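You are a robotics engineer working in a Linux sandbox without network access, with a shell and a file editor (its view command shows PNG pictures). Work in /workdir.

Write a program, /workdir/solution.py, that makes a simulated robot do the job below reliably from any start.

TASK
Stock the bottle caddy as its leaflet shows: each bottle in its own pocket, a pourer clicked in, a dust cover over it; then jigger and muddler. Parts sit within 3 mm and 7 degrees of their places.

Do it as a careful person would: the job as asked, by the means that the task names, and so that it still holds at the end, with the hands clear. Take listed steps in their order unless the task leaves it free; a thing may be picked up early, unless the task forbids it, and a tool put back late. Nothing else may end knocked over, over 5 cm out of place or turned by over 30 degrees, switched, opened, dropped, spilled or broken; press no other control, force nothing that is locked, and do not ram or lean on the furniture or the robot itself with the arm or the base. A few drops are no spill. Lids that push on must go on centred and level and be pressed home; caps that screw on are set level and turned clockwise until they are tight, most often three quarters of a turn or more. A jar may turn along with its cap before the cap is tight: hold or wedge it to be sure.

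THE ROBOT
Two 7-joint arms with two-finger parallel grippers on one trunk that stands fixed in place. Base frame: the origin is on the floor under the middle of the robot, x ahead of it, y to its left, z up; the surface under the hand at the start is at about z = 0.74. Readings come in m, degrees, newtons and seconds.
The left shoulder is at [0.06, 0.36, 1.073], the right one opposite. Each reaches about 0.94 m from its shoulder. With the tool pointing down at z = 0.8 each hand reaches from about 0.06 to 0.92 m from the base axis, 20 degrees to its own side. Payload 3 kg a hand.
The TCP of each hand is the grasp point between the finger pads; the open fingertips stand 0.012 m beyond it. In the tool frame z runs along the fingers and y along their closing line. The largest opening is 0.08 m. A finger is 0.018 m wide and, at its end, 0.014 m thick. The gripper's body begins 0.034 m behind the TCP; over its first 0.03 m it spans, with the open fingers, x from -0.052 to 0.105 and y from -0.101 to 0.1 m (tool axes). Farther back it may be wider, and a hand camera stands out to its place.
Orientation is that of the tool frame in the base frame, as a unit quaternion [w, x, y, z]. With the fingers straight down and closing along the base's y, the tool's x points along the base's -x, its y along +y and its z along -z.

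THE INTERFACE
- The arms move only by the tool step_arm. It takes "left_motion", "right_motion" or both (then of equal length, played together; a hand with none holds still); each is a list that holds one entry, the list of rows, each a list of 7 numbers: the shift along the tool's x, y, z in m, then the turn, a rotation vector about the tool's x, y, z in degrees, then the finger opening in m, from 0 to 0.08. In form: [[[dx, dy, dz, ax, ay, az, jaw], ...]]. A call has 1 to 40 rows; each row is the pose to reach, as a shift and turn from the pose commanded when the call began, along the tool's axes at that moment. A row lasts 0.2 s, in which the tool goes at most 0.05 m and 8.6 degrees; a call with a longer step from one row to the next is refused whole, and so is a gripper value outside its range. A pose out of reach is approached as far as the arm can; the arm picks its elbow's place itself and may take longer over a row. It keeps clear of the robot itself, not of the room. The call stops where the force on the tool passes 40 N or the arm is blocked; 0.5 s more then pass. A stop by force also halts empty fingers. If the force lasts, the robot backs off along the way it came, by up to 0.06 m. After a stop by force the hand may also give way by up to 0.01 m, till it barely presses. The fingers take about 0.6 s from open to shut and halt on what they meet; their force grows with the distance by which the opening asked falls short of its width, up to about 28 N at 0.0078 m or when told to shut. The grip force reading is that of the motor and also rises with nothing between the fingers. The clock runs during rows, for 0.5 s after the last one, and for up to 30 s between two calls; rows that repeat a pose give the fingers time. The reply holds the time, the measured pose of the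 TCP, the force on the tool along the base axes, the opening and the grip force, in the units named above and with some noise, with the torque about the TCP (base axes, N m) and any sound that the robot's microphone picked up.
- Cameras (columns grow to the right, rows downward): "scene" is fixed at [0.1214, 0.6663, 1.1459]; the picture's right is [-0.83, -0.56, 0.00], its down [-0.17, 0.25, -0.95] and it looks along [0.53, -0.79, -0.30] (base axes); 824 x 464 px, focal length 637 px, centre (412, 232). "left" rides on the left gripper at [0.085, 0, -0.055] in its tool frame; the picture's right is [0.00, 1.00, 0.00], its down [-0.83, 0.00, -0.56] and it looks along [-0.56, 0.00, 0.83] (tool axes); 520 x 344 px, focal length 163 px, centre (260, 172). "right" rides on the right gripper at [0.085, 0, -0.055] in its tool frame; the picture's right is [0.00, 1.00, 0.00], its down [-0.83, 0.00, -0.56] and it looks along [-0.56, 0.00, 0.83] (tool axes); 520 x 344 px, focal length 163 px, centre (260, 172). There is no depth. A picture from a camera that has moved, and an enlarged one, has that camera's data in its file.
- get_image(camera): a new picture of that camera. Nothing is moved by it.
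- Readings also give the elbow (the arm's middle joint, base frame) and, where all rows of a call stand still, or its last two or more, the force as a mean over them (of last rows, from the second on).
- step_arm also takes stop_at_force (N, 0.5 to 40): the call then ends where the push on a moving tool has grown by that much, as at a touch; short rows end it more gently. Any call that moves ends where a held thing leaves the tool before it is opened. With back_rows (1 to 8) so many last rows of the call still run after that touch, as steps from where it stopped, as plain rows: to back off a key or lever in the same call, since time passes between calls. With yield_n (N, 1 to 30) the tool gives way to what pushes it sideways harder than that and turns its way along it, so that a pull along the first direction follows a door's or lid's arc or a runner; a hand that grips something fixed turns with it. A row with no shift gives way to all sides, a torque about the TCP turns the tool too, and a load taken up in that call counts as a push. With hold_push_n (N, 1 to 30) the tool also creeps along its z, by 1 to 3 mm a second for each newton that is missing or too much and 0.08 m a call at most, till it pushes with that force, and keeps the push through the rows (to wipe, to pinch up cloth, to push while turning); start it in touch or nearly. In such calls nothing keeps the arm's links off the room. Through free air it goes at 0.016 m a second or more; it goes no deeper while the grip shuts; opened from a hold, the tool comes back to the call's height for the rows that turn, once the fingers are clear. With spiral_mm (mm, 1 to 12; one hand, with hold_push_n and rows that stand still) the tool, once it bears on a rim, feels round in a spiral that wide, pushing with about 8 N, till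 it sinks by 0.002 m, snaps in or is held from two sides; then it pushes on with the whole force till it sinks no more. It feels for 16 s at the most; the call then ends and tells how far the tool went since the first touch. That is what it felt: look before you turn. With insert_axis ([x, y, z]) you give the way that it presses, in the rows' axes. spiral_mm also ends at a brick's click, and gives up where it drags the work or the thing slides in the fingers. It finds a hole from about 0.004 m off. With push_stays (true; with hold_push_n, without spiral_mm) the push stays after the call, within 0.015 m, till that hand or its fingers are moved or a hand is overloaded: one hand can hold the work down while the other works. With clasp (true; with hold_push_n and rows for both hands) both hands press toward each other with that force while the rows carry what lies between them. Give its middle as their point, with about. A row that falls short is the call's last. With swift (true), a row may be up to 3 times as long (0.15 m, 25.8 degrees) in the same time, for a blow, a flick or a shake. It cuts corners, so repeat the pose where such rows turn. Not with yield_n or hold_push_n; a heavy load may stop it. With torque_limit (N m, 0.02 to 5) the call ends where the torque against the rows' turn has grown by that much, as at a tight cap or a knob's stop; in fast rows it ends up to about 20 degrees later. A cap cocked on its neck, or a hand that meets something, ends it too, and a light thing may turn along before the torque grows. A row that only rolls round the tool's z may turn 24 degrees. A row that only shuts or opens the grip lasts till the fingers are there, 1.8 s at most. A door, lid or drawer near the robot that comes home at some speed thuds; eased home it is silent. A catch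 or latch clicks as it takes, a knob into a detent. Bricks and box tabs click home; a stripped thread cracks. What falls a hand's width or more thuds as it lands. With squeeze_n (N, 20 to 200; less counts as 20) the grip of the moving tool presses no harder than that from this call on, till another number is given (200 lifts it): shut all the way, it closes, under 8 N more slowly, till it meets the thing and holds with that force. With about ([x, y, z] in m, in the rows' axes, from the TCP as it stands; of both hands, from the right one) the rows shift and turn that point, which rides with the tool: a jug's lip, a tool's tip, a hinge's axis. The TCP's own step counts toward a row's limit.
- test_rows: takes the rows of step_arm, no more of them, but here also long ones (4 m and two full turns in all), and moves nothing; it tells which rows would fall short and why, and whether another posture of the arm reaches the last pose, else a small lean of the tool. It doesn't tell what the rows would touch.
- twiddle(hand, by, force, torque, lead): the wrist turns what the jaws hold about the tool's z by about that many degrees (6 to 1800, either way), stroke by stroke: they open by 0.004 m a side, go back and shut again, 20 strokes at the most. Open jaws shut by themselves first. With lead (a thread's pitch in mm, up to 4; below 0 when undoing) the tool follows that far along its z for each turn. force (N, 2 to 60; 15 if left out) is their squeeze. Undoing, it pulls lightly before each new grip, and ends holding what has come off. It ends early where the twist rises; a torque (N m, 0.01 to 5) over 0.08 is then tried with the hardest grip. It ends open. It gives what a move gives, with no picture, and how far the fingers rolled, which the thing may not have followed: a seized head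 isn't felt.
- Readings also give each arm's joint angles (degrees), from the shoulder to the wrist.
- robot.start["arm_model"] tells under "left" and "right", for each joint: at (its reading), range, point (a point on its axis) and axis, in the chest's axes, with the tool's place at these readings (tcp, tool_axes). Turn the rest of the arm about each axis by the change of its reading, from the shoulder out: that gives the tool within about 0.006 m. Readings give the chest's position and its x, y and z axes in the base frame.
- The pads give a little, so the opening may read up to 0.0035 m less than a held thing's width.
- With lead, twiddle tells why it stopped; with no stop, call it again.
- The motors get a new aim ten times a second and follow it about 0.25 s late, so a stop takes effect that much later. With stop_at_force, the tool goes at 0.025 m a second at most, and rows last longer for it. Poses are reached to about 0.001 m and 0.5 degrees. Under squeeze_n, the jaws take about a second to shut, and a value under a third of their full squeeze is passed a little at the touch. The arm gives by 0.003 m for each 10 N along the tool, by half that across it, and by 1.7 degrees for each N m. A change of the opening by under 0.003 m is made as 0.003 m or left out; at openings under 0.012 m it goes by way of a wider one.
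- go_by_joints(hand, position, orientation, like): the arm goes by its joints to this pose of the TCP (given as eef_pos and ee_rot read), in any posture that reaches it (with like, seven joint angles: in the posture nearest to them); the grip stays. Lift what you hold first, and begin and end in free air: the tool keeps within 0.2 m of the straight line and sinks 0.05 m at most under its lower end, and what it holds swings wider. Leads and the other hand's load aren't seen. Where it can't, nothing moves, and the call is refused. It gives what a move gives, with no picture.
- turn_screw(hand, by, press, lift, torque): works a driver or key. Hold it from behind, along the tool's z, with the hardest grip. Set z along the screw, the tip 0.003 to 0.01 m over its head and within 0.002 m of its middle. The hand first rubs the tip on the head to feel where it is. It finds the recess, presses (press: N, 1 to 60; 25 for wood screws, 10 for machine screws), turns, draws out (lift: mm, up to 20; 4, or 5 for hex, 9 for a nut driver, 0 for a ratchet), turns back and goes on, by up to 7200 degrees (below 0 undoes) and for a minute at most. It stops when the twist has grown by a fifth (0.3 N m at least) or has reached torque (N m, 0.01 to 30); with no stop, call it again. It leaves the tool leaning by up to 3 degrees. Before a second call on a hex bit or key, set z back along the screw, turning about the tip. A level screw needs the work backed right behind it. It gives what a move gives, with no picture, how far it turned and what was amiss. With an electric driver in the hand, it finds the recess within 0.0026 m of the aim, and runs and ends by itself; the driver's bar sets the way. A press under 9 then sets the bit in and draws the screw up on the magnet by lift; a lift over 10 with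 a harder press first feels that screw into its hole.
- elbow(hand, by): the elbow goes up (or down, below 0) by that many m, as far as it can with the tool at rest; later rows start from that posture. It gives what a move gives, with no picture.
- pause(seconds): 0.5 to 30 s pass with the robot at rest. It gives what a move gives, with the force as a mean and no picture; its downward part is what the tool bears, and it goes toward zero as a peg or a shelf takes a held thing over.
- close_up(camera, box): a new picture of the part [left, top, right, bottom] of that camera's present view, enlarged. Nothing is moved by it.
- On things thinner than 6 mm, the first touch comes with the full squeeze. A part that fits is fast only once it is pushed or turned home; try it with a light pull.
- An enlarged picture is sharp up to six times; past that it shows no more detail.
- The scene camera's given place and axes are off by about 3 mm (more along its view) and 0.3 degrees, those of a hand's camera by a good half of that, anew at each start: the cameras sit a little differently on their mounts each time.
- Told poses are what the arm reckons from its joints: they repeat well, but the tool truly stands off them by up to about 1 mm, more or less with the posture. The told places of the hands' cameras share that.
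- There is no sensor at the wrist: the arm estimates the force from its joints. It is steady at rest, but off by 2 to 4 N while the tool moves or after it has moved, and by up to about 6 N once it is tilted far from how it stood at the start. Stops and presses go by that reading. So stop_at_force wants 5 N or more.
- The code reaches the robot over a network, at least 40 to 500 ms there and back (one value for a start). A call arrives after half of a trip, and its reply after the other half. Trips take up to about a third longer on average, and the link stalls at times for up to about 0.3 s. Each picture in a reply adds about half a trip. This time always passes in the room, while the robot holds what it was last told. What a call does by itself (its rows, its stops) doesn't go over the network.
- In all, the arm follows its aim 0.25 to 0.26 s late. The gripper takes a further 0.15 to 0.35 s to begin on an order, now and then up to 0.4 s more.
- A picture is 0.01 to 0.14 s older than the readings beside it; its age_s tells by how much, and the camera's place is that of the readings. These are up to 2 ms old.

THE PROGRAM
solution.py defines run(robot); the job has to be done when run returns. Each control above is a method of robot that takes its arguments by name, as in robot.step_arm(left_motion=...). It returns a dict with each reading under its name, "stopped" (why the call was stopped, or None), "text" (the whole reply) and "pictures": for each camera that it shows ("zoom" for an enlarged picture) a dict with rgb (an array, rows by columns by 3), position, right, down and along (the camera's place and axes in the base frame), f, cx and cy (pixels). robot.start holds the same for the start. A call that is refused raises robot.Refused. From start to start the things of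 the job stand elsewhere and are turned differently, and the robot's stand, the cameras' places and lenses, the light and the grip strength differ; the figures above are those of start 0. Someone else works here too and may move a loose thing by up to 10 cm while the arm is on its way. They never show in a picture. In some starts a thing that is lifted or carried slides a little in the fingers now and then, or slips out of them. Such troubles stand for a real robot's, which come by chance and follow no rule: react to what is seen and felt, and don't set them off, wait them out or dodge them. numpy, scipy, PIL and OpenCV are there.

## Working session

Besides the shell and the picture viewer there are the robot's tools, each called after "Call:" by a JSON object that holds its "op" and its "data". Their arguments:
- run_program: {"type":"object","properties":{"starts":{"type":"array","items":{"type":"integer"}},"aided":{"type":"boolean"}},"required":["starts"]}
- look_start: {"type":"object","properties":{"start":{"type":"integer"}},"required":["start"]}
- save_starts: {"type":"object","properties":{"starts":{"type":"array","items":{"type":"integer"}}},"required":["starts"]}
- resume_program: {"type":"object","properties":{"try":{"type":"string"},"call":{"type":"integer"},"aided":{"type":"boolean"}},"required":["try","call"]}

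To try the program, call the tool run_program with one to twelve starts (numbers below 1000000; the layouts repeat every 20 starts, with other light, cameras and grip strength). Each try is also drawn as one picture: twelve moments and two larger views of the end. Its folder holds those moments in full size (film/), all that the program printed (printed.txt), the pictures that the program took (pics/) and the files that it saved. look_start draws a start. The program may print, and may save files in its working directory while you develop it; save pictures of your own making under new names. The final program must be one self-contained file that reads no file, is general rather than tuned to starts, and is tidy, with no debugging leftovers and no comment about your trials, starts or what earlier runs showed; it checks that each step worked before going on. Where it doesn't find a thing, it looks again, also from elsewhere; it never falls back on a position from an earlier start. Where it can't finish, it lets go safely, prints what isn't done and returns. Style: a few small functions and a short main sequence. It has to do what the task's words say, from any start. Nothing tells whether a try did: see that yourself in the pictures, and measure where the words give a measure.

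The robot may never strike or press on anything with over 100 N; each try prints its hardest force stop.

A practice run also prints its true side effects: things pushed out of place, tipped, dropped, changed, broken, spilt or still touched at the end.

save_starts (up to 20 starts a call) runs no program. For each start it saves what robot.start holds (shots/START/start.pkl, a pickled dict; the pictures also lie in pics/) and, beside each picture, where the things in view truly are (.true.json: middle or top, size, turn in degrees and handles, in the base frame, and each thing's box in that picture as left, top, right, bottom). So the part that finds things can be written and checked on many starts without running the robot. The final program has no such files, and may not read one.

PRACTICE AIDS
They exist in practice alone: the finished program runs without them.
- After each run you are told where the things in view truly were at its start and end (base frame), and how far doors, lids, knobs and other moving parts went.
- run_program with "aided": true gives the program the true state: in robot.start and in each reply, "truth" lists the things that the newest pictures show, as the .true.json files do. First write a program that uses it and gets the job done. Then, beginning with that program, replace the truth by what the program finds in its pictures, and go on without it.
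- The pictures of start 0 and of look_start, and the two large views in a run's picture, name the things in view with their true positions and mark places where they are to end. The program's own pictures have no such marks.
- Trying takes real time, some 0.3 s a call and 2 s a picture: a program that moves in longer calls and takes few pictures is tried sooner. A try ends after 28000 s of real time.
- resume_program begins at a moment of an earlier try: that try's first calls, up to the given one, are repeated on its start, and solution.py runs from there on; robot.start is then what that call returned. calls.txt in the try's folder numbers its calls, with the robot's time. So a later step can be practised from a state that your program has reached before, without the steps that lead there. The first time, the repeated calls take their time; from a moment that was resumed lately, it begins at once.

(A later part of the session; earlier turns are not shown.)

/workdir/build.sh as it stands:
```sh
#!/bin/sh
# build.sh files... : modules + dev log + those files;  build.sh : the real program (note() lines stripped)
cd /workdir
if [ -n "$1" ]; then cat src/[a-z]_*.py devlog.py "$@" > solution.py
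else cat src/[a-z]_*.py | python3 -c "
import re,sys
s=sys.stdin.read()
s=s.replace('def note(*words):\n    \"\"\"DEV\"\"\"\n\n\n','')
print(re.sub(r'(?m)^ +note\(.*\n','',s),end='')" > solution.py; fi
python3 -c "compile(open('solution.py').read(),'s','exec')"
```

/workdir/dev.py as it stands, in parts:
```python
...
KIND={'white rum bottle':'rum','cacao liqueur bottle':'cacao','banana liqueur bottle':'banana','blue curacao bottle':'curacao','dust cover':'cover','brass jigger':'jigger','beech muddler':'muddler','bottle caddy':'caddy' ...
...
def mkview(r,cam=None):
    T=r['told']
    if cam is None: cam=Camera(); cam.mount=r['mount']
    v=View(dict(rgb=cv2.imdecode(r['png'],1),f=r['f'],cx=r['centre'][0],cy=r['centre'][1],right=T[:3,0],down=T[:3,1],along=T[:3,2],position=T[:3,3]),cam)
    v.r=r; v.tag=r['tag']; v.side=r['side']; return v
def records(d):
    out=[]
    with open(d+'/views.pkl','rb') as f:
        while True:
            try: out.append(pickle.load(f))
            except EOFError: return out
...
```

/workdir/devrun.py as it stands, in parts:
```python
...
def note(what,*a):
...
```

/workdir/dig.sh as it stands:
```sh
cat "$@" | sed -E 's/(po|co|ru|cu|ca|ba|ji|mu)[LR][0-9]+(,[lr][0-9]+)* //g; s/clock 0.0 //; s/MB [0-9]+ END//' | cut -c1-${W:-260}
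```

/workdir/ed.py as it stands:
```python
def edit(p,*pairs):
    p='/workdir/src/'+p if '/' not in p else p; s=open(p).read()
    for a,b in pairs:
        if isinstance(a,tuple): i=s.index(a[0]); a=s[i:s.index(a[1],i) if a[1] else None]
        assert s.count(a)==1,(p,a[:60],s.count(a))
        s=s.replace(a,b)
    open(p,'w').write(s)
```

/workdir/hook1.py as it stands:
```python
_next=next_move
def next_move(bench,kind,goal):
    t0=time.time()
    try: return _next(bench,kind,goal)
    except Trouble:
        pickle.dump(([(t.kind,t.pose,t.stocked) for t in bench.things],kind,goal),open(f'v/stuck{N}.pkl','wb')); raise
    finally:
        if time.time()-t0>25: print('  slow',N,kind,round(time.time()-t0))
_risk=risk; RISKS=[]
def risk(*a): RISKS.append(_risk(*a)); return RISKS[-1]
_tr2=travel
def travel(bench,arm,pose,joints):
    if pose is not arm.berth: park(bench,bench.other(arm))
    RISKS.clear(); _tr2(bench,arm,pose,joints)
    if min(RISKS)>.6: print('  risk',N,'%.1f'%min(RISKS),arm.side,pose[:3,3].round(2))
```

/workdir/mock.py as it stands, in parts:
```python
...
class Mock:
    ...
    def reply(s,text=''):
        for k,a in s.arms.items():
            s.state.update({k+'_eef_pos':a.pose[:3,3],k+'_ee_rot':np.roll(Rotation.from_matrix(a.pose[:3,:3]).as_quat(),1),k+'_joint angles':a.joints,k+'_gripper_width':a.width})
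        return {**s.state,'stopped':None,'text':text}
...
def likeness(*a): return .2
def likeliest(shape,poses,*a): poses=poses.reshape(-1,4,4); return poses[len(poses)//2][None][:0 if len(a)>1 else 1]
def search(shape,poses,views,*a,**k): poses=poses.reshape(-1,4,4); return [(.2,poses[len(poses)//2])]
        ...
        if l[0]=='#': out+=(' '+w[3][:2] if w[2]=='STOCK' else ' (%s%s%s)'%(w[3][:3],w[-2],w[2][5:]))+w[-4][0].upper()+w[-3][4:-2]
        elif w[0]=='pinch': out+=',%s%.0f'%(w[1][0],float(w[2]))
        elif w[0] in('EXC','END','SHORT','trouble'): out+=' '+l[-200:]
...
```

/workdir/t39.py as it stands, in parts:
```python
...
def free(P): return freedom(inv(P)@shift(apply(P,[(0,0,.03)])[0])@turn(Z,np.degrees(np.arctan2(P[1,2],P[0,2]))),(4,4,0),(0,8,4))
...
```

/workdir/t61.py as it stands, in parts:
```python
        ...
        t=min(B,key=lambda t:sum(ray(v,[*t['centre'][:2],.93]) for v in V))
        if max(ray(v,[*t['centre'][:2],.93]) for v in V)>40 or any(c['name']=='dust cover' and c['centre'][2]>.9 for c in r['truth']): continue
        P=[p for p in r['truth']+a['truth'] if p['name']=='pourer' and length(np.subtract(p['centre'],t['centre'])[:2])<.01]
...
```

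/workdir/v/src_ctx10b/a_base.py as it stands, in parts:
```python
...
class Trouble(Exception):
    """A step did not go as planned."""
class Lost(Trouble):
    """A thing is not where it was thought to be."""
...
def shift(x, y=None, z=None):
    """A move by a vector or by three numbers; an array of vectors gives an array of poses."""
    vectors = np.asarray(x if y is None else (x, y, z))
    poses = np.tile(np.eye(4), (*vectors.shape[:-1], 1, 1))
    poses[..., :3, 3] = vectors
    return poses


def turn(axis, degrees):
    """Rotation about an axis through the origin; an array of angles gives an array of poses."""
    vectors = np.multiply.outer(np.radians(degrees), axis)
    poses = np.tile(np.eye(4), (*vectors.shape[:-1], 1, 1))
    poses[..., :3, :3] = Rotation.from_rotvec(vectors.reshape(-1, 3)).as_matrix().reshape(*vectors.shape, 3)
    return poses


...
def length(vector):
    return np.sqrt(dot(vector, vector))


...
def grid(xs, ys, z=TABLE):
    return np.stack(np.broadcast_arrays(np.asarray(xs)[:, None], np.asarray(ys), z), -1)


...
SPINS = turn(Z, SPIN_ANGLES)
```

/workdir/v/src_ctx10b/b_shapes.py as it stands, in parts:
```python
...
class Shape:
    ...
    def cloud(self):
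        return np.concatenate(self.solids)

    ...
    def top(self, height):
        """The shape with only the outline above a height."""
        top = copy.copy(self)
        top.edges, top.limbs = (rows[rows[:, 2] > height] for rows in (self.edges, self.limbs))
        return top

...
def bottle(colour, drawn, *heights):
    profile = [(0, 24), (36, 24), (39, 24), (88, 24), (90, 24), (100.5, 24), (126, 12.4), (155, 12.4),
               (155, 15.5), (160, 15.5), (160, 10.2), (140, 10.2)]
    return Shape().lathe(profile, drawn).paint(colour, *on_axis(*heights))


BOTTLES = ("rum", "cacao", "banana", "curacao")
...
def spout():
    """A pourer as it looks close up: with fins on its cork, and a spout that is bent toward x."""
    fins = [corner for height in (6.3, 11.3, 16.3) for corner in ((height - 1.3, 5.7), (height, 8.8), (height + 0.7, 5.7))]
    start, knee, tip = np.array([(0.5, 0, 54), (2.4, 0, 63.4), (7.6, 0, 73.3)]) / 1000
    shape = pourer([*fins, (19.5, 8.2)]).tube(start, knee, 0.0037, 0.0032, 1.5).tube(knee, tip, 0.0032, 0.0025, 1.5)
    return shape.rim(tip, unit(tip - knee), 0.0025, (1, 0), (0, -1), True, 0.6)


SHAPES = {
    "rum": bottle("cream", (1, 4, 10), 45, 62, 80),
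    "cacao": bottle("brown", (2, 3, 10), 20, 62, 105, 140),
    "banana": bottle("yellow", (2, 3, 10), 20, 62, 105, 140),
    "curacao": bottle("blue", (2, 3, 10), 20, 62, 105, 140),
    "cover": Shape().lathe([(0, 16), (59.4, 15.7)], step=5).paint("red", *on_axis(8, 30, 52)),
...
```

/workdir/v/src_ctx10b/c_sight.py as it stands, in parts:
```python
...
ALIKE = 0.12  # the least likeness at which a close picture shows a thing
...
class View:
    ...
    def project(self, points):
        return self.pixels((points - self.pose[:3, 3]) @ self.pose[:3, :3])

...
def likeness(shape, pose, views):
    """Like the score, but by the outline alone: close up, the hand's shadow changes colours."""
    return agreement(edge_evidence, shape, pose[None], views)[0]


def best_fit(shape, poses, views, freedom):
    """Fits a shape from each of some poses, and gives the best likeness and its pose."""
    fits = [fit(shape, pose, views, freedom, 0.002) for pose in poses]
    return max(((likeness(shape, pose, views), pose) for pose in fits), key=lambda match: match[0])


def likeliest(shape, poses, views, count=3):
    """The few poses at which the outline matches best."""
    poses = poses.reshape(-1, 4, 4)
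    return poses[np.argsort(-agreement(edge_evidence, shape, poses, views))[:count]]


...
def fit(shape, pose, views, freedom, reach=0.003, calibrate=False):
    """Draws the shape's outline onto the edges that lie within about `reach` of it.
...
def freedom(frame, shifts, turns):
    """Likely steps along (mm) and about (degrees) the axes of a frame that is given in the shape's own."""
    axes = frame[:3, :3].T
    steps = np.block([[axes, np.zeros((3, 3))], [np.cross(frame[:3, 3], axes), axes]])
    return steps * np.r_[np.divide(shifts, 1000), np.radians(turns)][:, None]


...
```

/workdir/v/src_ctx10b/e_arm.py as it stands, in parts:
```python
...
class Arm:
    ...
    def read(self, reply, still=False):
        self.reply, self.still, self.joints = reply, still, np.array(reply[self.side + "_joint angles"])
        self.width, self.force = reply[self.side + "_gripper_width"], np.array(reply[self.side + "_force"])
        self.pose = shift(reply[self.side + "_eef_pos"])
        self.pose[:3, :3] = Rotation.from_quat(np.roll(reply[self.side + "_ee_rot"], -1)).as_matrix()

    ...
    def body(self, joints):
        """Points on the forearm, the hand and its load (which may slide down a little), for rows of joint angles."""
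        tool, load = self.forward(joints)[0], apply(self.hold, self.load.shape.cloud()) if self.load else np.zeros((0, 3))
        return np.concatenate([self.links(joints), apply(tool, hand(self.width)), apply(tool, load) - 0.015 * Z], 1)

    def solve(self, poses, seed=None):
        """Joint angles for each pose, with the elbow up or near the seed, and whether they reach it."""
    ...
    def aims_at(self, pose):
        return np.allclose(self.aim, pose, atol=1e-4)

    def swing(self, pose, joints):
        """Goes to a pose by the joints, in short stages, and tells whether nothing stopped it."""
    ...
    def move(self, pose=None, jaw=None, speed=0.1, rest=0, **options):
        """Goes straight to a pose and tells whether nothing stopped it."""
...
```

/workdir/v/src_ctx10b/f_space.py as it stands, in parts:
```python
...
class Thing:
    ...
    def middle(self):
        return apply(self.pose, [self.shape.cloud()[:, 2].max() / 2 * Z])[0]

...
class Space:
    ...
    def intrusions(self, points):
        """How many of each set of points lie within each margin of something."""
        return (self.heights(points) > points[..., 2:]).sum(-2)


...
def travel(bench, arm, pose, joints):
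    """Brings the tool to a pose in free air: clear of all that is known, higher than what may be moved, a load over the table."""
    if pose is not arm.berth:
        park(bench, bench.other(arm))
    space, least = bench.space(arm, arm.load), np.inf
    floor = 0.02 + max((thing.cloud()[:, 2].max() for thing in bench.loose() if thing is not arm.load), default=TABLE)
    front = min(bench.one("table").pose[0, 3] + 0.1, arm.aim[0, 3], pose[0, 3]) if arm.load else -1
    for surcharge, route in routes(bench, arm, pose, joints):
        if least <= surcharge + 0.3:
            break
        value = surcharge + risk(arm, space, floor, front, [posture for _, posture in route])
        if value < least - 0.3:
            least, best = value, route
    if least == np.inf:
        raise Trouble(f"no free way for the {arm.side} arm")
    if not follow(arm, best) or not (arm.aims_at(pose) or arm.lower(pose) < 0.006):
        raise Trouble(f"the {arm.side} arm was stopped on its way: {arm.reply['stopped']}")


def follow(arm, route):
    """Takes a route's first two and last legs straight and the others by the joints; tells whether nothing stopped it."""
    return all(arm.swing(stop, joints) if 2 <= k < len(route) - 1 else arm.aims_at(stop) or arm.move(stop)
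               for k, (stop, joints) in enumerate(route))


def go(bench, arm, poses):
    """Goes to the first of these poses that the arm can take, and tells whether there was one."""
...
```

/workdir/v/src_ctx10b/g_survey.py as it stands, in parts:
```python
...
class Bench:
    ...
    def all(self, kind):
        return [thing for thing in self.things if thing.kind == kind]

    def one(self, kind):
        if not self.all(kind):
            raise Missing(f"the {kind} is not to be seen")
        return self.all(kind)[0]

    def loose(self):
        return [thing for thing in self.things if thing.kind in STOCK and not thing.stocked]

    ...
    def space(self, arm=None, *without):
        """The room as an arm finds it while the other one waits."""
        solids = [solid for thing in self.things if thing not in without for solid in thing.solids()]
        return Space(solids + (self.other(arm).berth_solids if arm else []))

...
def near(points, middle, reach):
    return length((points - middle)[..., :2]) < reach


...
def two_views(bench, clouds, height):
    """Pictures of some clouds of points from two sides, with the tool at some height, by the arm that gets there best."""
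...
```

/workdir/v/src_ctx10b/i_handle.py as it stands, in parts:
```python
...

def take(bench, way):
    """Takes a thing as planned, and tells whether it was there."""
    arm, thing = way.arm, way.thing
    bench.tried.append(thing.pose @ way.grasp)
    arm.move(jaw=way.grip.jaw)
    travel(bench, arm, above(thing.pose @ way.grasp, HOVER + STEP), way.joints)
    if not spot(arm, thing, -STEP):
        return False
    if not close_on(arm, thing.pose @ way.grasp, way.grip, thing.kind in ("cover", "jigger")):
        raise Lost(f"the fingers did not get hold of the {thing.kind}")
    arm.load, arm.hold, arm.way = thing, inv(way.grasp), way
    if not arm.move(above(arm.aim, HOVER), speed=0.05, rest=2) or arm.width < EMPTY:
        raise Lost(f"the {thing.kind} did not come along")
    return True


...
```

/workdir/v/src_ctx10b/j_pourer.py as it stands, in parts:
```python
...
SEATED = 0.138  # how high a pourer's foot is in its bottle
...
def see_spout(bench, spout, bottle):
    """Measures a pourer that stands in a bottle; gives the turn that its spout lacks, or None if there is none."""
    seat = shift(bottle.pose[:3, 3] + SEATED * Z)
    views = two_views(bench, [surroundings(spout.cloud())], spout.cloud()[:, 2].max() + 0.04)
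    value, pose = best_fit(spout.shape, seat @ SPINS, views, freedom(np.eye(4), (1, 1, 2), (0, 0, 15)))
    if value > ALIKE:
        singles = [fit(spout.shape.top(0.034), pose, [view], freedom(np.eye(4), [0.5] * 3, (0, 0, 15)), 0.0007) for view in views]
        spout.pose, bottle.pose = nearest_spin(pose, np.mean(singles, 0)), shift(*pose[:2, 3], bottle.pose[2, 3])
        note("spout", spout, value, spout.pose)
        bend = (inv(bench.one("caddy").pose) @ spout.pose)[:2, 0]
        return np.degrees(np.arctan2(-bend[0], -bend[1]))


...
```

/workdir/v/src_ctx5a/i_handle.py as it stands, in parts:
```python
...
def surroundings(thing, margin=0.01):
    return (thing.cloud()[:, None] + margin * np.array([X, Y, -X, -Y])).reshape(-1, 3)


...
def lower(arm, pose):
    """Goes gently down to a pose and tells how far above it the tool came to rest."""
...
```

```bash
cd /workdir && cat > t62.py <<'E'
__name__='x'; exec(open('epi.py').read())
import time
S=SHAPES['spout']; TOP=S.top(.034); out=[]; rng=np.random.default_rng(0)
for d in sorted(glob.glob('runs/041_start30[01247]')):
    R=records(d)
    for a,r in zip(R,R[1:]):
        if r['n']-a['n']>9 or a['load'] or r['load'] or a['f']<500 or r['f']<500 or a['eef'][2,3]<1.0 or r['eef'][2,3]<1.0 or abs(a['eef']-r['eef']).max()<.3: continue
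        V=[mkview(a),mkview(r)]; B=[t for t in r['truth'] if KIND.get(t['name']) in BOTTLES and t['centre'][2]>.83]
        if not B: continue
        ray=lambda v,p:length(v.project(np.array([p]))[0][0]-np.array(v.size)/2)
        t=min(B,key=lambda t:sum(ray(v,[*t['centre'][:2],.93]) for v in V))
        if max(ray(v,[*t['centre'][:2],.93]) for v in V)>40 or any(c['name']=='dust cover' and c['centre'][2]>.9 for c in r['truth']): continue
        P=[p for p in r['truth']+a['truth'] if p['name']=='pourer' and length(np.subtract(p['centre'],t['centre'])[:2])<.01]
        seat=shift(*t['centre'][:2],.894); seat=shift(0.0035*turn(Z,rng.uniform(0,360))[:3,0])@seat
        F=freedom(np.eye(4),(1,1,2),(0,0,15)); row=[bool(P)]
        err=lambda pose:1000*length(pose[:3,3]+.037*Z-P[0]['centre']) if P else 0
        t0=time.time(); val,pose=best_fit(S,seat@SPINS,V,F); row+=[val,likeness(TOP,pose,V),err(pose),time.time()-t0]
        t0=time.time(); st=np.arange(-.004,.0041,.001)
        poses=shift(np.concatenate([grid(st,st,z).reshape(-1,3) for z in (0,.002,.004,.006)]))@seat
        mid=likeliest(SHAPES['pourer'].top(.02),poses,V,2)
        val,pose=best_fit(S,(mid[:,None]@SPINS[::2]).reshape(-1,4,4),V,F); row+=[val,likeness(TOP,pose,V),err(pose),time.time()-t0]
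        out.append(row)
O=np.array(out); np.set_printoptions(precision=2,linewidth=150,suppress=True)
for g in (0,1):
  for k in (1,5):
    M=O[O[:,0]==g]; print(g,k,len(M),'t',M[:,k+3].mean()); print(np.sort(M[:,k])[:14]); print(np.sort(M[:,k+1])[:14]); print(np.sort(M[:,k+2])[-8:])
E
time python3 t62.py
```

```text
0 1 14 t 0.43035333497183664
[0.08 0.08 0.1  0.11 0.11 0.11 0.11 0.12 0.12 0.13 0.14 0.14 0.15 0.16]
[-0.    0.    0.03  0.04  0.05  0.05  0.05  0.07  0.08  0.08  0.09  0.09  0.09  0.11]
[0. 0. 0. 0. 0. 0. 0. 0.]
0 5 14 t 0.45636669227055143
[0.11 0.11 0.12 0.12 0.12 0.13 0.13 0.14 0.14 0.14 0.15 0.15 0.15 0.16]
[0.03 0.06 0.06 0.06 0.06 0.08 0.08 0.08 0.08 0.09 0.09 0.1  0.1  0.1 ]
[0. 0. 0. 0. 0. 0. 0. 0.]
1 1 49 t 0.43513570026475556
[0.1  0.1  0.11 0.11 0.12 0.14 0.14 0.14 0.15 0.15 0.15 0.15 0.16 0.16]
[0.05 0.05 0.07 0.1  0.1  0.11 0.11 0.12 0.13 0.13 0.14 0.14 0.14 0.14]
[3.13 3.31 3.43 3.58 3.68 3.93 3.97 5.11]
1 5 49 t 0.45971215501123547
[0.23 0.24 0.25 0.26 0.26 0.26 0.26 0.27 0.27 0.27 0.27 0.27 0.28 0.28]
[0.21 0.22 0.25 0.25 0.25 0.26 0.26 0.26 0.27 0.27 0.27 0.27 0.27 0.27]
[1.43 1.52 1.57 1.59 1.6  1.65 1.65 1.99]
real	0m58.972s
user	0m58.840s
sys	0m0.237s
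```

```bash
cd /workdir && cp -r src v/src_ctx11a && cat > /tmp/e.py <<'E'
from ed import edit
edit('j_pourer.py',(('    seat = shift(bottle.pose[:3, 3] + SEATED * Z)\n','        spout.pose, bottle.pose ='),'''    views, tip = two_views(bench, [surroundings(spout.cloud())], spout.cloud()[:, 2].max() + 0.04), spout.shape.top(0.034)
    offsets = np.array([grid(range(-4, 5), range(-4, 5), height) for height in (0, 2, 4, 6)]) / 1000
    seats = likeliest(SHAPES["pourer"].top(0.02), shift(bottle.pose[:3, 3] + SEATED * Z + offsets), views, 2)
    _, pose = best_fit(spout.shape, np.concatenate(seats[:, None] @ SPINS[::2]), views, freedom(np.eye(4), (1, 1, 2), (0, 0, 15)))
    if likeness(tip, pose, views) > ALIKE * 1.2:
        singles = [fit(tip, pose, [view], freedom(np.eye(4), [0.5] * 3, (0, 0, 15)), 0.0007) for view in views]
'''),('note("spout", spout, value, spout.pose)','note("spout", spout, likeness(tip, pose, views), spout.pose)'))
edit('i_handle.py',('def take(bench, way):','''def draw_in(bench, arm):
    """Takes the load away from the table's edges as soon as it is above the things near it, if that way is free."""
    inland = np.maximum(bench.one("table").pose[:3, 3] + (0.15, 0.12, 0) - arm.aim[:3, 3], 0)
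    neighbours = [thing for thing in bench.loose() if thing is not arm.load and near(thing.middle(), arm.aim[:3, 3], 0.25)]
    rise = max([0, *(thing.cloud()[:, 2].max() - arm.body(arm.joints[None])[..., 2].min() for thing in neighbours)])
    poses = shift(rise * Z + np.linspace(0 * X, inland, 8)) @ arm.aim
    joints, reached = arm.solve(poses, arm.joints)
    if length(inland) > 0.02 and reached.all() and not bench.space(arm, arm.load).intrusions(arm.body(joints))[:, 2].any():
        note("draw in", round(rise, 3), inland.round(3))
        if not all(arm.aims_at(stop) or arm.move(stop) for stop in (poses[0], poses[-1])):
            raise Trouble(f"the {arm.side} arm was stopped on its way: {arm.reply['stopped']}")


def take(bench, way):'''),('''        raise Lost(f"the {thing.kind} did not come along")
''','''        raise Lost(f"the {thing.kind} did not come along")
    draw_in(bench, arm)
'''))
E
PYTHONPATH=. python3 /tmp/e.py && cat devrun.py devlog.py hook3.py
```

```text
import traceback,resource
def peak(): return resource.getrusage(resource.RUSAGE_SELF).ru_maxrss//1024
NAMES={'white rum bottle':'rum','cacao liqueur bottle':'cacao','banana liqueur bottle':'banana','blue curacao bottle':'curacao','dust cover':'cover','brass jigger':'jigger','beech muddler':'muddler','bottle caddy':'caddy','pourer':'pourer','pourer drying block':'block'}
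class Spy:
    def __init__(s,robot): s.r=robot; s.start=robot.start; s.Refused=robot.Refused; s.truth=[]; s.n=0; s.known={}; s.like=0; s.clock=0
    def __getattr__(s,name):
        f=getattr(s.r,name)
        def call(**k):
            s.n+=1
            try: r=f(**k)
            except s.Refused as e: log('  REFUSED',s.n,name,e,s.like); raise
            s.truth=r.get('truth') or s.truth; s.clock=r.get('clock',s.clock)
            heard=[l for l in r.get('text','').split('\n') if 'heard' in l]
            if (r.get('stopped') and 'stop_at_force' not in k) or heard: log('  !',s.n,name,str(r.get('stopped') or '')[:150 if 'stop_at_force' not in k else 0],*heard)
            s.last=r
            if r.get('truth'): s.watch(r['truth'])
            return r
        return call
    def watch(s,truth):
        # log things that show up where none of that name was before (and are not near a hand)
        for t in truth:
            if t['name']=='cream charger': continue
            c=np.array(t['centre']); old=s.known.setdefault(t['name'],[])
            d=min([length(c-o) for o in old],default=9)
            if d>.0015:
                held=any(a.load and NAMES.get(t['name'])==a.load.kind and length(np.array(s.last.get(a.side+'_eef_pos',a.pose[:3,3]))-c)<.1 for a in BENCH[0].arms)
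                if held and c[2]<.765: old.append(c)
                if not held:
                    if len(old)>=(4 if t['name'] in('pourer','dust cover') else 1) and not(c[2]>.79 and t.get('tilt',0)<3 and length((c-BENCH[0].one('caddy').pose[:3,3])[:2])<.13): log('  MOVED',s.n,t['name'],c,'by %.0f'%(d*1000),'tilt',t.get('tilt',0))
                    old.append(c)
BENCH=[None]; _init=Bench.__init__
def _binit(b,r): BENCH[0]=b; _init(b,r)
Bench.__init__=_binit
def vs(kind,pose):
    kind={'spout':'pourer'}.get(kind,kind)
    c=apply(pose,[(0,0,{'caddy':.025,'pourer':.037}.get(kind,SHAPES[kind].cloud()[:,2].max()/2))])[0]
    tr=[t for t in SPY.truth if NAMES.get(t['name'])==kind]
    if not tr: return '@%.3f,%.3f,%.3f tilt%.1f'%(*c,angle(pose[:3,2],Z))
    t=min(tr,key=lambda t:length(c-t['centre']))
    return 'e[%.1f %.1f %.1f] tilt%.1f/%s'%(*(c-t['centre'])*1000,angle(pose[:3,2],Z),t.get('tilt',0))+(' yaw%.0f/%.0f'%(np.degrees(np.arctan2(pose[1,0],pose[0,0])),t['yaw']) if kind=='pourer' else '')
def note(what,*a):
    if what=='swing': SPY.like=(a[0].joints.round(0),a[1].round(0)); return
    TAG[0]=what
    if what=='plan':
        w=a[0]; T=w.thing.pose@w.grasp
        log('#%d t%.0f %s'%(SPY.n,SPY.clock,'STOCK' if a[1] else 'SHIFT>%.2f,%.2f'%tuple(w.goal[:2,3])),w.thing.kind,w.thing.pose[:2,3].round(3),w.arm.side,'cost%.1f w%.0f%s tilt%.0f'%(w.cost,w.grip.width*1000,['','+','++'][ROUGH_GRIPS['pourer'].index(w.grip)%3] if w.grip in ROUGH_GRIPS['pourer'] else '',angle(T[:3,2],-Z)))
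    elif what in('spot','recaddy','spout'): log('   ',what,'%.2f'%a[1],vs(a[0].kind,a[2]) if a[2] is not None else '')
    elif what=='load':
        d=inv(a[0].pose)@a[2]@inv(a[0].hold); d[:3,3]=(inv(a[0].pose)@a[2]-a[0].hold)[:3]@np.r_[inv(a[0].hold)[:3,3],1]
        log('    load %.2f'%a[1],vs(a[0].load.kind,a[2]),'slid',(d[:3,3]*1000).round(1),Rotation.from_matrix(d[:3,:3]).as_rotvec(degrees=True).round(1))
    elif what in('lower','press'):
        if what=='press' or a[0].reply['stopped'] or abs(a[0].pose[2,3]-a[1][2,3])>.002: log('   ',what,'%.1f'%(1000*(a[0].pose[2,3]-a[1][2,3])),'F',a[0].force.round(0),'stop' if a[0].reply['stopped'] else '')
    elif what=='closed': log('    closed %.1f/%.0f'%(a[0]*1000,a[1]*1000))
    elif what=='again':
        if a[1]<SURE: log('    again %.2f'%a[1],a[0].kind,vs(a[0].kind,a[0].pose))
    elif what=='trouble': log('trouble',SPY.n,repr(a[0])[:200])
    elif what in SHAPES:
        log('  see',what,*([float(v) for v,_ in a[0]] if isinstance(a[0],list) else a),'MB',peak())
    else: log('   ',what,*[round(float(x),1) if isinstance(x,float) else x for x in a])
_run=run
def run(robot):
    global SPY
    SPY=Spy(robot); t0=time.time()
    try: _run(SPY)
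    except Exception: log('EXC',*[l.strip()[:150] for l in traceback.format_exc().split('\n') if l.strip() and '^^' not in l and '~~' not in l][-7:])
    log('END calls',SPY.n,'clock',SPY.clock,'real %.0f'%(time.time()-t0),'MB',peak())
_inspect=inspect
def inspect(bench,thing):
    log('  inspect',SPY.n,thing.kind,thing.middle().round(3)); r=_inspect(bench,thing)
    if not r: log('  refuted',thing.kind)
    return r
np.set_printoptions(precision=4,suppress=True,linewidth=200)
def log(*a):
    with open('log.txt','a') as f: print(*a,file=f)
def extra(r): return [l for l in r['text'].split('\n') if not l.startswith(('left_','right_','chest','clock')) and 'joints allow' not in l]
def perr(A,B): return '%.1fmm %.2fdeg'%(1000*length(A[:3,3]-B[:3,3]),np.degrees(Rotation.from_matrix(A[:3,:3].T@B[:3,:3]).magnitude()))
import pickle,time
SHOTS=[]; TAG=['']
_look=Arm.look
def _logged_look(self,*a,**k):
    v=_look(self,*a,**k)
    ok,png=cv2.imencode('.png',v.rgb)
    with open('views.pkl','ab') as f: pickle.dump(dict(side=self.side,tag=TAG[0],eef=self.pose,told=v.told,f=v.f,centre=v.centre,png=png,width=self.width,mount=self.camera.mount,clock=self.reply['clock'],truth=SPY.truth,n=SPY.n,load=self.load and (self.load.kind,self.hold,self.load.shape.edges,self.load.shape.limbs)),f)
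    return v
Arm.look=_logged_look
exec(open('hook1.py').read())
CLEAR=[9,9]
def wallgap(a,q):
    b=BENCH[0]
    if not b.all('table'): return
    L=apply(inv(b.one('table').pose),a.links(q).reshape(-1,3)); return min(L[:,1].min()+.018,.55-L[:,0].max())
def step_arm(s,**k):
    side='left' if 'left_motion' in k else 'right'; a=s.arms[side]; rows=np.array(k[side+'_motion'][0]); P=a.pose
    d=np.diff(np.r_[np.zeros((1,7)),rows],axis=0); assert len(rows)<=40 and length(d[:,:3]).max()<=.05 and length(d[:,3:6]).max()<=8.6
    Q=[]
    for r in rows[np.unique(np.linspace(0,len(rows)-1,2+int(length(rows[-1,:3])/.02+length(rows[-1,3:6])/15)).astype(int))]:
        a.pose=P@shift(r[:3])@turn(r[3:6],1); q,ok=a.solve(a.pose[None],a.joints); a.joints=q[0]; Q.append(q[0])
    g=wallgap(a,np.array(Q)); CLEAR[0]=min(CLEAR[0],g)
    if g<.002: print('  wall',N,side,'%.0f'%(g*1000),P[:3,3].round(2),a.pose[:3,3].round(2),a.joints.round(0))
    if not ok[0] and k.get('stop_at_force',0)<30: log('SHORT',side,a.pose[:3,3].round(3),q[0].round(0))
    a.width=rows[-1,6] or WIDTH[0]
    if k.get('stop_at_force',0)>30: return s.reply('heard: snap')
    return s.reply()
Mock.step_arm=step_arm
_sl=swinglog
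def swinglog(a,q):
    g=wallgap(a,np.linspace(a.joints,q,20)); CLEAR[1]=min(CLEAR[1],g); _sl(a,q)
    if g<.002: print('  wallswing',N,a.side,'%.0f'%(g*1000),a.joints.round(0),q.round(0))
_r3=run
def run(robot):
    CLEAR[:]=9,9; _r3(robot); log('END clear',np.round(np.multiply(CLEAR,1000)))
```

```bash
cd /workdir && cat > /tmp/e.py <<'E'
from ed import edit
edit('i_handle.py',(('        if not all(arm.aims_at(stop) or arm.move(stop) for stop in (poses[0]','\n\ndef take('),'''        follow(arm, [(poses[k], joints[k]) for k in (0, -1)])
'''))
edit('f_space.py',(('    if not follow(arm, best)','\n\ndef go('),'''    follow(arm, best)
    if not arm.aims_at(pose) and arm.lower(pose) > 0.006:
        raise Trouble(f"the {arm.side} arm has met something")


def follow(arm, route):
    """Takes a route's first two and last legs straight and the others by the joints."""
    for k, (stop, joints) in enumerate(route):
        if not (arm.swing(stop, joints) if 2 <= k < len(route) - 1 else arm.aims_at(stop) or arm.move(stop)):
            raise Trouble(f"the {arm.side} arm was stopped on its way: {arm.reply['stopped']}")
'''))
E
PYTHONPATH=. python3 /tmp/e.py && sed -i "s/elif w\[0\]=='pinch'/elif w[0]=='draw': out+='<%s>'%w[2]\n        elif w[0]=='pinch'/" mock.py && export OMP_NUM_THREADS=1 OPENBLAS_NUM_THREADS=1 && (HOOK=hook3.py timeout 570 python3 mock.py "range(0,14,2)" > o1.txt 2>&1 & HOOK=hook3.py timeout 570 python3 mock.py "range(1,14,2)" > o2.txt 2>&1; wait); cut -c1-420 o1.txt o2.txt
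```

```text
0  cuR0<0.1> baR0 caL0 ruL0 (pouw39>0.59,0.10)R11<0.1> poL2  line 16, in see_spout _, pose = best_fit(spout.shape, np.concatenate(seats[:, None] @ SPINS[::2]), views, freedom(np.eye(4), (1, 1, 2), (0, 0, 15))) ValueError: need at least one array to concatenate END calls 174 clock 0.0 real 28 MB 221 END clear [24. 78.]
2  baR0<0.1> caR0<0.1> ruL0 cuR0 poR4<0.0>  line 16, in see_spout _, pose = best_fit(spout.shape, np.concatenate(seats[:, None] @ SPINS[::2]), views, freedom(np.eye(4), (1, 1, 2), (0, 0, 15))) ValueError: need at least one array to concatenate END calls 148 clock 0.0 real 6 MB 243 END clear [59. 54.]
4  cuL0 ruR0 baL0 caL0 poR2<0.0>  line 16, in see_spout _, pose = best_fit(spout.shape, np.concatenate(seats[:, None] @ SPINS[::2]), views, freedom(np.eye(4), (1, 1, 2), (0, 0, 15))) ValueError: need at least one array to concatenate END calls 143 clock 0.0 real 14 MB 276 END clear [79. 29.]
6  cuR0 baR0<0.1> caR0 ruR0 (pouw29>0.48,0.17)R11<0.1> poL2  line 16, in see_spout _, pose = best_fit(spout.shape, np.concatenate(seats[:, None] @ SPINS[::2]), views, freedom(np.eye(4), (1, 1, 2), (0, 0, 15))) ValueError: need at least one array to concatenate END calls 168 clock 0.0 real 24 MB 290 END clear [31. 50.]
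8  baR0<0.1> caR0 cuR0 (rumw25>0.83,0.14)L9 ruL1 poR2<0.0>  line 16, in see_spout _, pose = best_fit(spout.shape, np.concatenate(seats[:, None] @ SPINS[::2]), views, freedom(np.eye(4), (1, 1, 2), (0, 0, 15))) ValueError: need at least one array to concatenate END calls 169 clock 0.0 real 13 MB 303 END clear [108. 100.]
10  baR0<0.1> ruR0<0.1> cuR0 caR0 poR4<0.1>  line 16, in see_spout _, pose = best_fit(spout.shape, np.concatenate(seats[:, None] @ SPINS[::2]), views, freedom(np.eye(4), (1, 1, 2), (0, 0, 15))) ValueError: need at least one array to concatenate END calls 138 clock 0.0 real 12 MB 344 END clear [115. 115.]
12  (covw32>0.58,0.15)R4 caR0<0.1> baL0 cuR0 ruL0 poR4  line 16, in see_spout _, pose = best_fit(spout.shape, np.concatenate(seats[:, None] @ SPINS[::2]), views, freedom(np.eye(4), (1, 1, 2), (0, 0, 15))) ValueError: need at least one array to concatenate END calls 175 clock 0.0 real 22 MB 344 END clear [45. 39.]
1  baR0 cuR0 caR0 ruL1 poR5<0.1>  line 16, in see_spout _, pose = best_fit(spout.shape, np.concatenate(seats[:, None] @ SPINS[::2]), views, freedom(np.eye(4), (1, 1, 2), (0, 0, 15))) ValueError: need at least one array to concatenate END calls 144 clock 0.0 real 6 MB 220 END clear [108. 108.]
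3  ruR0 cuR0<0.1> caR0 baR0 poR5<0.1>  line 16, in see_spout _, pose = best_fit(spout.shape, np.concatenate(seats[:, None] @ SPINS[::2]), views, freedom(np.eye(4), (1, 1, 2), (0, 0, 15))) ValueError: need at least one array to concatenate END calls 139 clock 0.0 real 6 MB 264 END clear [75. 75.]
5  cuR0<0.1> ruR0<0.1> caR0<0.0> baL0 poR6<0.1>  line 16, in see_spout _, pose = best_fit(spout.shape, np.concatenate(seats[:, None] @ SPINS[::2]), views, freedom(np.eye(4), (1, 1, 2), (0, 0, 15))) ValueError: need at least one array to concatenate END calls 156 clock 0.0 real 8 MB 273 END clear [24. 38.]
7  baR0<0.1> caR0<0.0> ruL0 (curw25>0.78,0.19)L4 cuR1 poR3<0.0>  line 16, in see_spout _, pose = best_fit(spout.shape, np.concatenate(seats[:, None] @ SPINS[::2]), views, freedom(np.eye(4), (1, 1, 2), (0, 0, 15))) ValueError: need at least one array to concatenate END calls 172 clock 0.0 real 8 MB 275 END clear [59. 57.]
9  ruR0<0.1> caR0 cuR0 baR0 (pouw29>0.60,0.05)R10 poR2  line 16, in see_spout _, pose = best_fit(spout.shape, np.concatenate(seats[:, None] @ SPINS[::2]), views, freedom(np.eye(4), (1, 1, 2), (0, 0, 15))) ValueError: need at least one array to concatenate END calls 166 clock 0.0 real 32 MB 318 END clear [86. 86.]
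11  ruR0<0.1> cuR0 caR0 baR0 (pouw39>0.49,0.22)L9 poL2  line 16, in see_spout _, pose = best_fit(spout.shape, np.concatenate(seats[:, None] @ SPINS[::2]), views, freedom(np.eye(4), (1, 1, 2), (0, 0, 15))) ValueError: need at least one array to concatenate END calls 161 clock 0.0 real 25 MB 318 END clear [54. 54.]
  risk 13 3.4 left [ 0.72 -0.15  0.97]
13  caR0 cuR0<0.0> ruL0 baL1 poR3<0.0>  line 16, in see_spout _, pose = best_fit(spout.shape, np.concatenate(seats[:, None] @ SPINS[::2]), views, freedom(np.eye(4), (1, 1, 2), (0, 0, 15))) ValueError: need at least one array to concatenate END calls 141 clock 0.0 real 9 MB 318 END clear [71. 42.]
```

```bash
cd /workdir && sed -i 's/\[None\]\[:0 if len(a)>1 else 1\]/[None]/' mock.py && export OMP_NUM_THREADS=1 OPENBLAS_NUM_THREADS=1 && (HOOK=hook3.py timeout 575 python3 mock.py "range(0,14,2)" > o1.txt 2>&1 & HOOK=hook3.py timeout 575 python3 mock.py "range(1,14,2)" > o2.txt 2>&1; wait); sh dig.sh o1.txt o2.txt
```

```text
0  cuR0<0.1> (pouw39>0.59,0.10)R11<0.1> (pouw39>0.53,0.13)R11 (pouw39>0.53,0.07)R11<0.1> (pouw39>0.61,0.10)R12 coL1<0.0> coR1<0.1> coR2<0> jiL0<0> END calls 695 real 79  clear [11. 73.]
2  baR0<0.1> caR0<0.1> poR4<0.0>,r0,r0 (pouw25>0.66,0.17)R8<0.1> (pouw39>0.58,0.17)R11<0.0> coL1<0.0> coR1<0.0> coR1<0.1> jiR0<0> END calls 643 real 44  clear [14. 14.]
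4  poR2<0.0>,r15,r0 (pouw25>0.61,0.22)R10 (pouw29>0.62,0.19)R13 coR1<0.1> coL1<0.1> coR2<0.1> jiL0<0> END calls 628 real 52  clear [32. 29.]
6  baR0<0.1> (pouw29>0.48,0.17)R11<0.1> (pouw39+>0.42,0.17)R13<0.1> (pouw39+>0.49,0.14)R16 (covw32>0.46,0.17)R5 (pouw25>0.52,0.13)R15 coL1<0.0> coR2<0.1> END calls 690 real 77  clear [22. 36.]
  risk 8 9.4 right [ 0.84 -0.06  1.01]
  risk 8 3.3 right [ 0.83 -0.06  0.99]
  risk 8 2.1 right [ 0.83 -0.06  1.01]
8  baR0<0.1> (rumw25>0.83,0.14)L9 poR2<0.0>,r30 SHORT right [ 0.836 -0.057  0.994] [  4.  70.  39.  34.  -8.  75. -73.],r30 (pouw39>0.70,0.07)R15<0.1> (pouw29++>0.73,0.14)R19 (mudw22>0.81,0.10)R4 (pouw29>0.71,0.12)R16 coR2<0.1> coR2<0.0> jiR0<0.1> END calls 70
10  baR0<0.1> ruR0<0.1> poR4<0.1>,r0,r0 (pouw25>0.73,0.10)R9 (pouw9+>0.72,0.07)R17<0.1> coR1<0.0> coR1<0.1> coR1<0.1> jiR0<0> END calls 626 real 51  clear [24. 53.]
12  (covw32>0.58,0.15)R4 caR0<0.1> (pouw39>0.64,0.17)L12<0.1> (pouw29>0.61,0.19)R16<0.1> (pouw25++>0.64,0.17)R18 coR1<0.1> END calls 685 real 72  clear [24. 39.]
1  poR5<0.1>,r30,r30 (mudw22>0.79,0.10)R3 (pouw25++>0.70,0.11)R15 poR3<0.1>,r0,r0 (pouw19>0.64,0.11)R19 poR3<0.1>,r0,r0 coR2<0.0> coR1<0.0> coR1<0.1> coR1<0.0> jiR0<0> END calls 680 real 83  clear [20. 29.]
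3  cuR0<0.1> poR5<0.1>,r0,r0 (pouw39>0.62,0.12)R12<0.1> (pouw39>0.67,0.12)R13 (pouw9>0.68,0.15)R17 coR1<0.1> coR2<0.1> jiR0<0> END calls 653 real 56  clear [10. 16.]
5  cuR0<0.1> ruR0<0.1> caR0<0.0> poR6<0.1>,r0,r0 (covw32>0.58,0.21)L3 (pouw25++>0.55,0.12)R18 (covw32>0.58,0.09)R5 (pouw39>0.42,0.17)R12 poR3<0.0>,r0,r0 coR3<0.1> END calls 706 real 57  clear [13. 29.]
7  baR0<0.1> caR0<0.0> (curw25>0.78,0.19)L4 poR3<0.0>,r15,l15 (pouw19++>0.72,0.17)R20 (mudw22>0.76,0.17)R4 (pouw39++>0.66,0.17)R20<0.0> (pouw39>0.66,0.17)R11<0.0> coL1<0.1> coR1<0.0> coR1<0.0> jiR0<0> END calls 711 real 87  clear [13. 32.]
9  ruR0<0.1> (pouw29>0.60,0.05)R10 poR4<0.1>,r0,r0 poR3<0.0>,r0,r0 (pouw30>0.68,0.05)R14 coR1<0.1> coR1<0.0> coR1<0.0> coR1<0.1> END calls 621 real 63  clear [18. 60.]
11  ruR0<0.1> (pouw39>0.49,0.22)L9 (pouw25>0.49,0.16)R10<0.1> (pouw39>0.55,0.22)R11 SHORT right [ 0.325 -0.291  0.862] [  7.  -8.  -2. 164.  28.  50.  23.]<0.0> (pouw39>0.55,0.22)R11 coL1<0.0> coR1<0.0> coR1<0.1> END calls 690 real 79  clear [22. 39.]
  risk 13 3.4 left [ 0.72 -0.15  0.97]
13  cuR0<0.0> poR3<0.0>,r0,r0 (pouw19>0.60,0.18)R11 coR1<0.1> coR1<0.0> coR1<0.1> coR1<0.1> jiR0<0> END calls 599 real 43  clear [ 8. 37.]
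```

```bash
cd /workdir && cp -r src v/src_ctx11b && ./build.sh devrun.py
```

```text
(no output)
```

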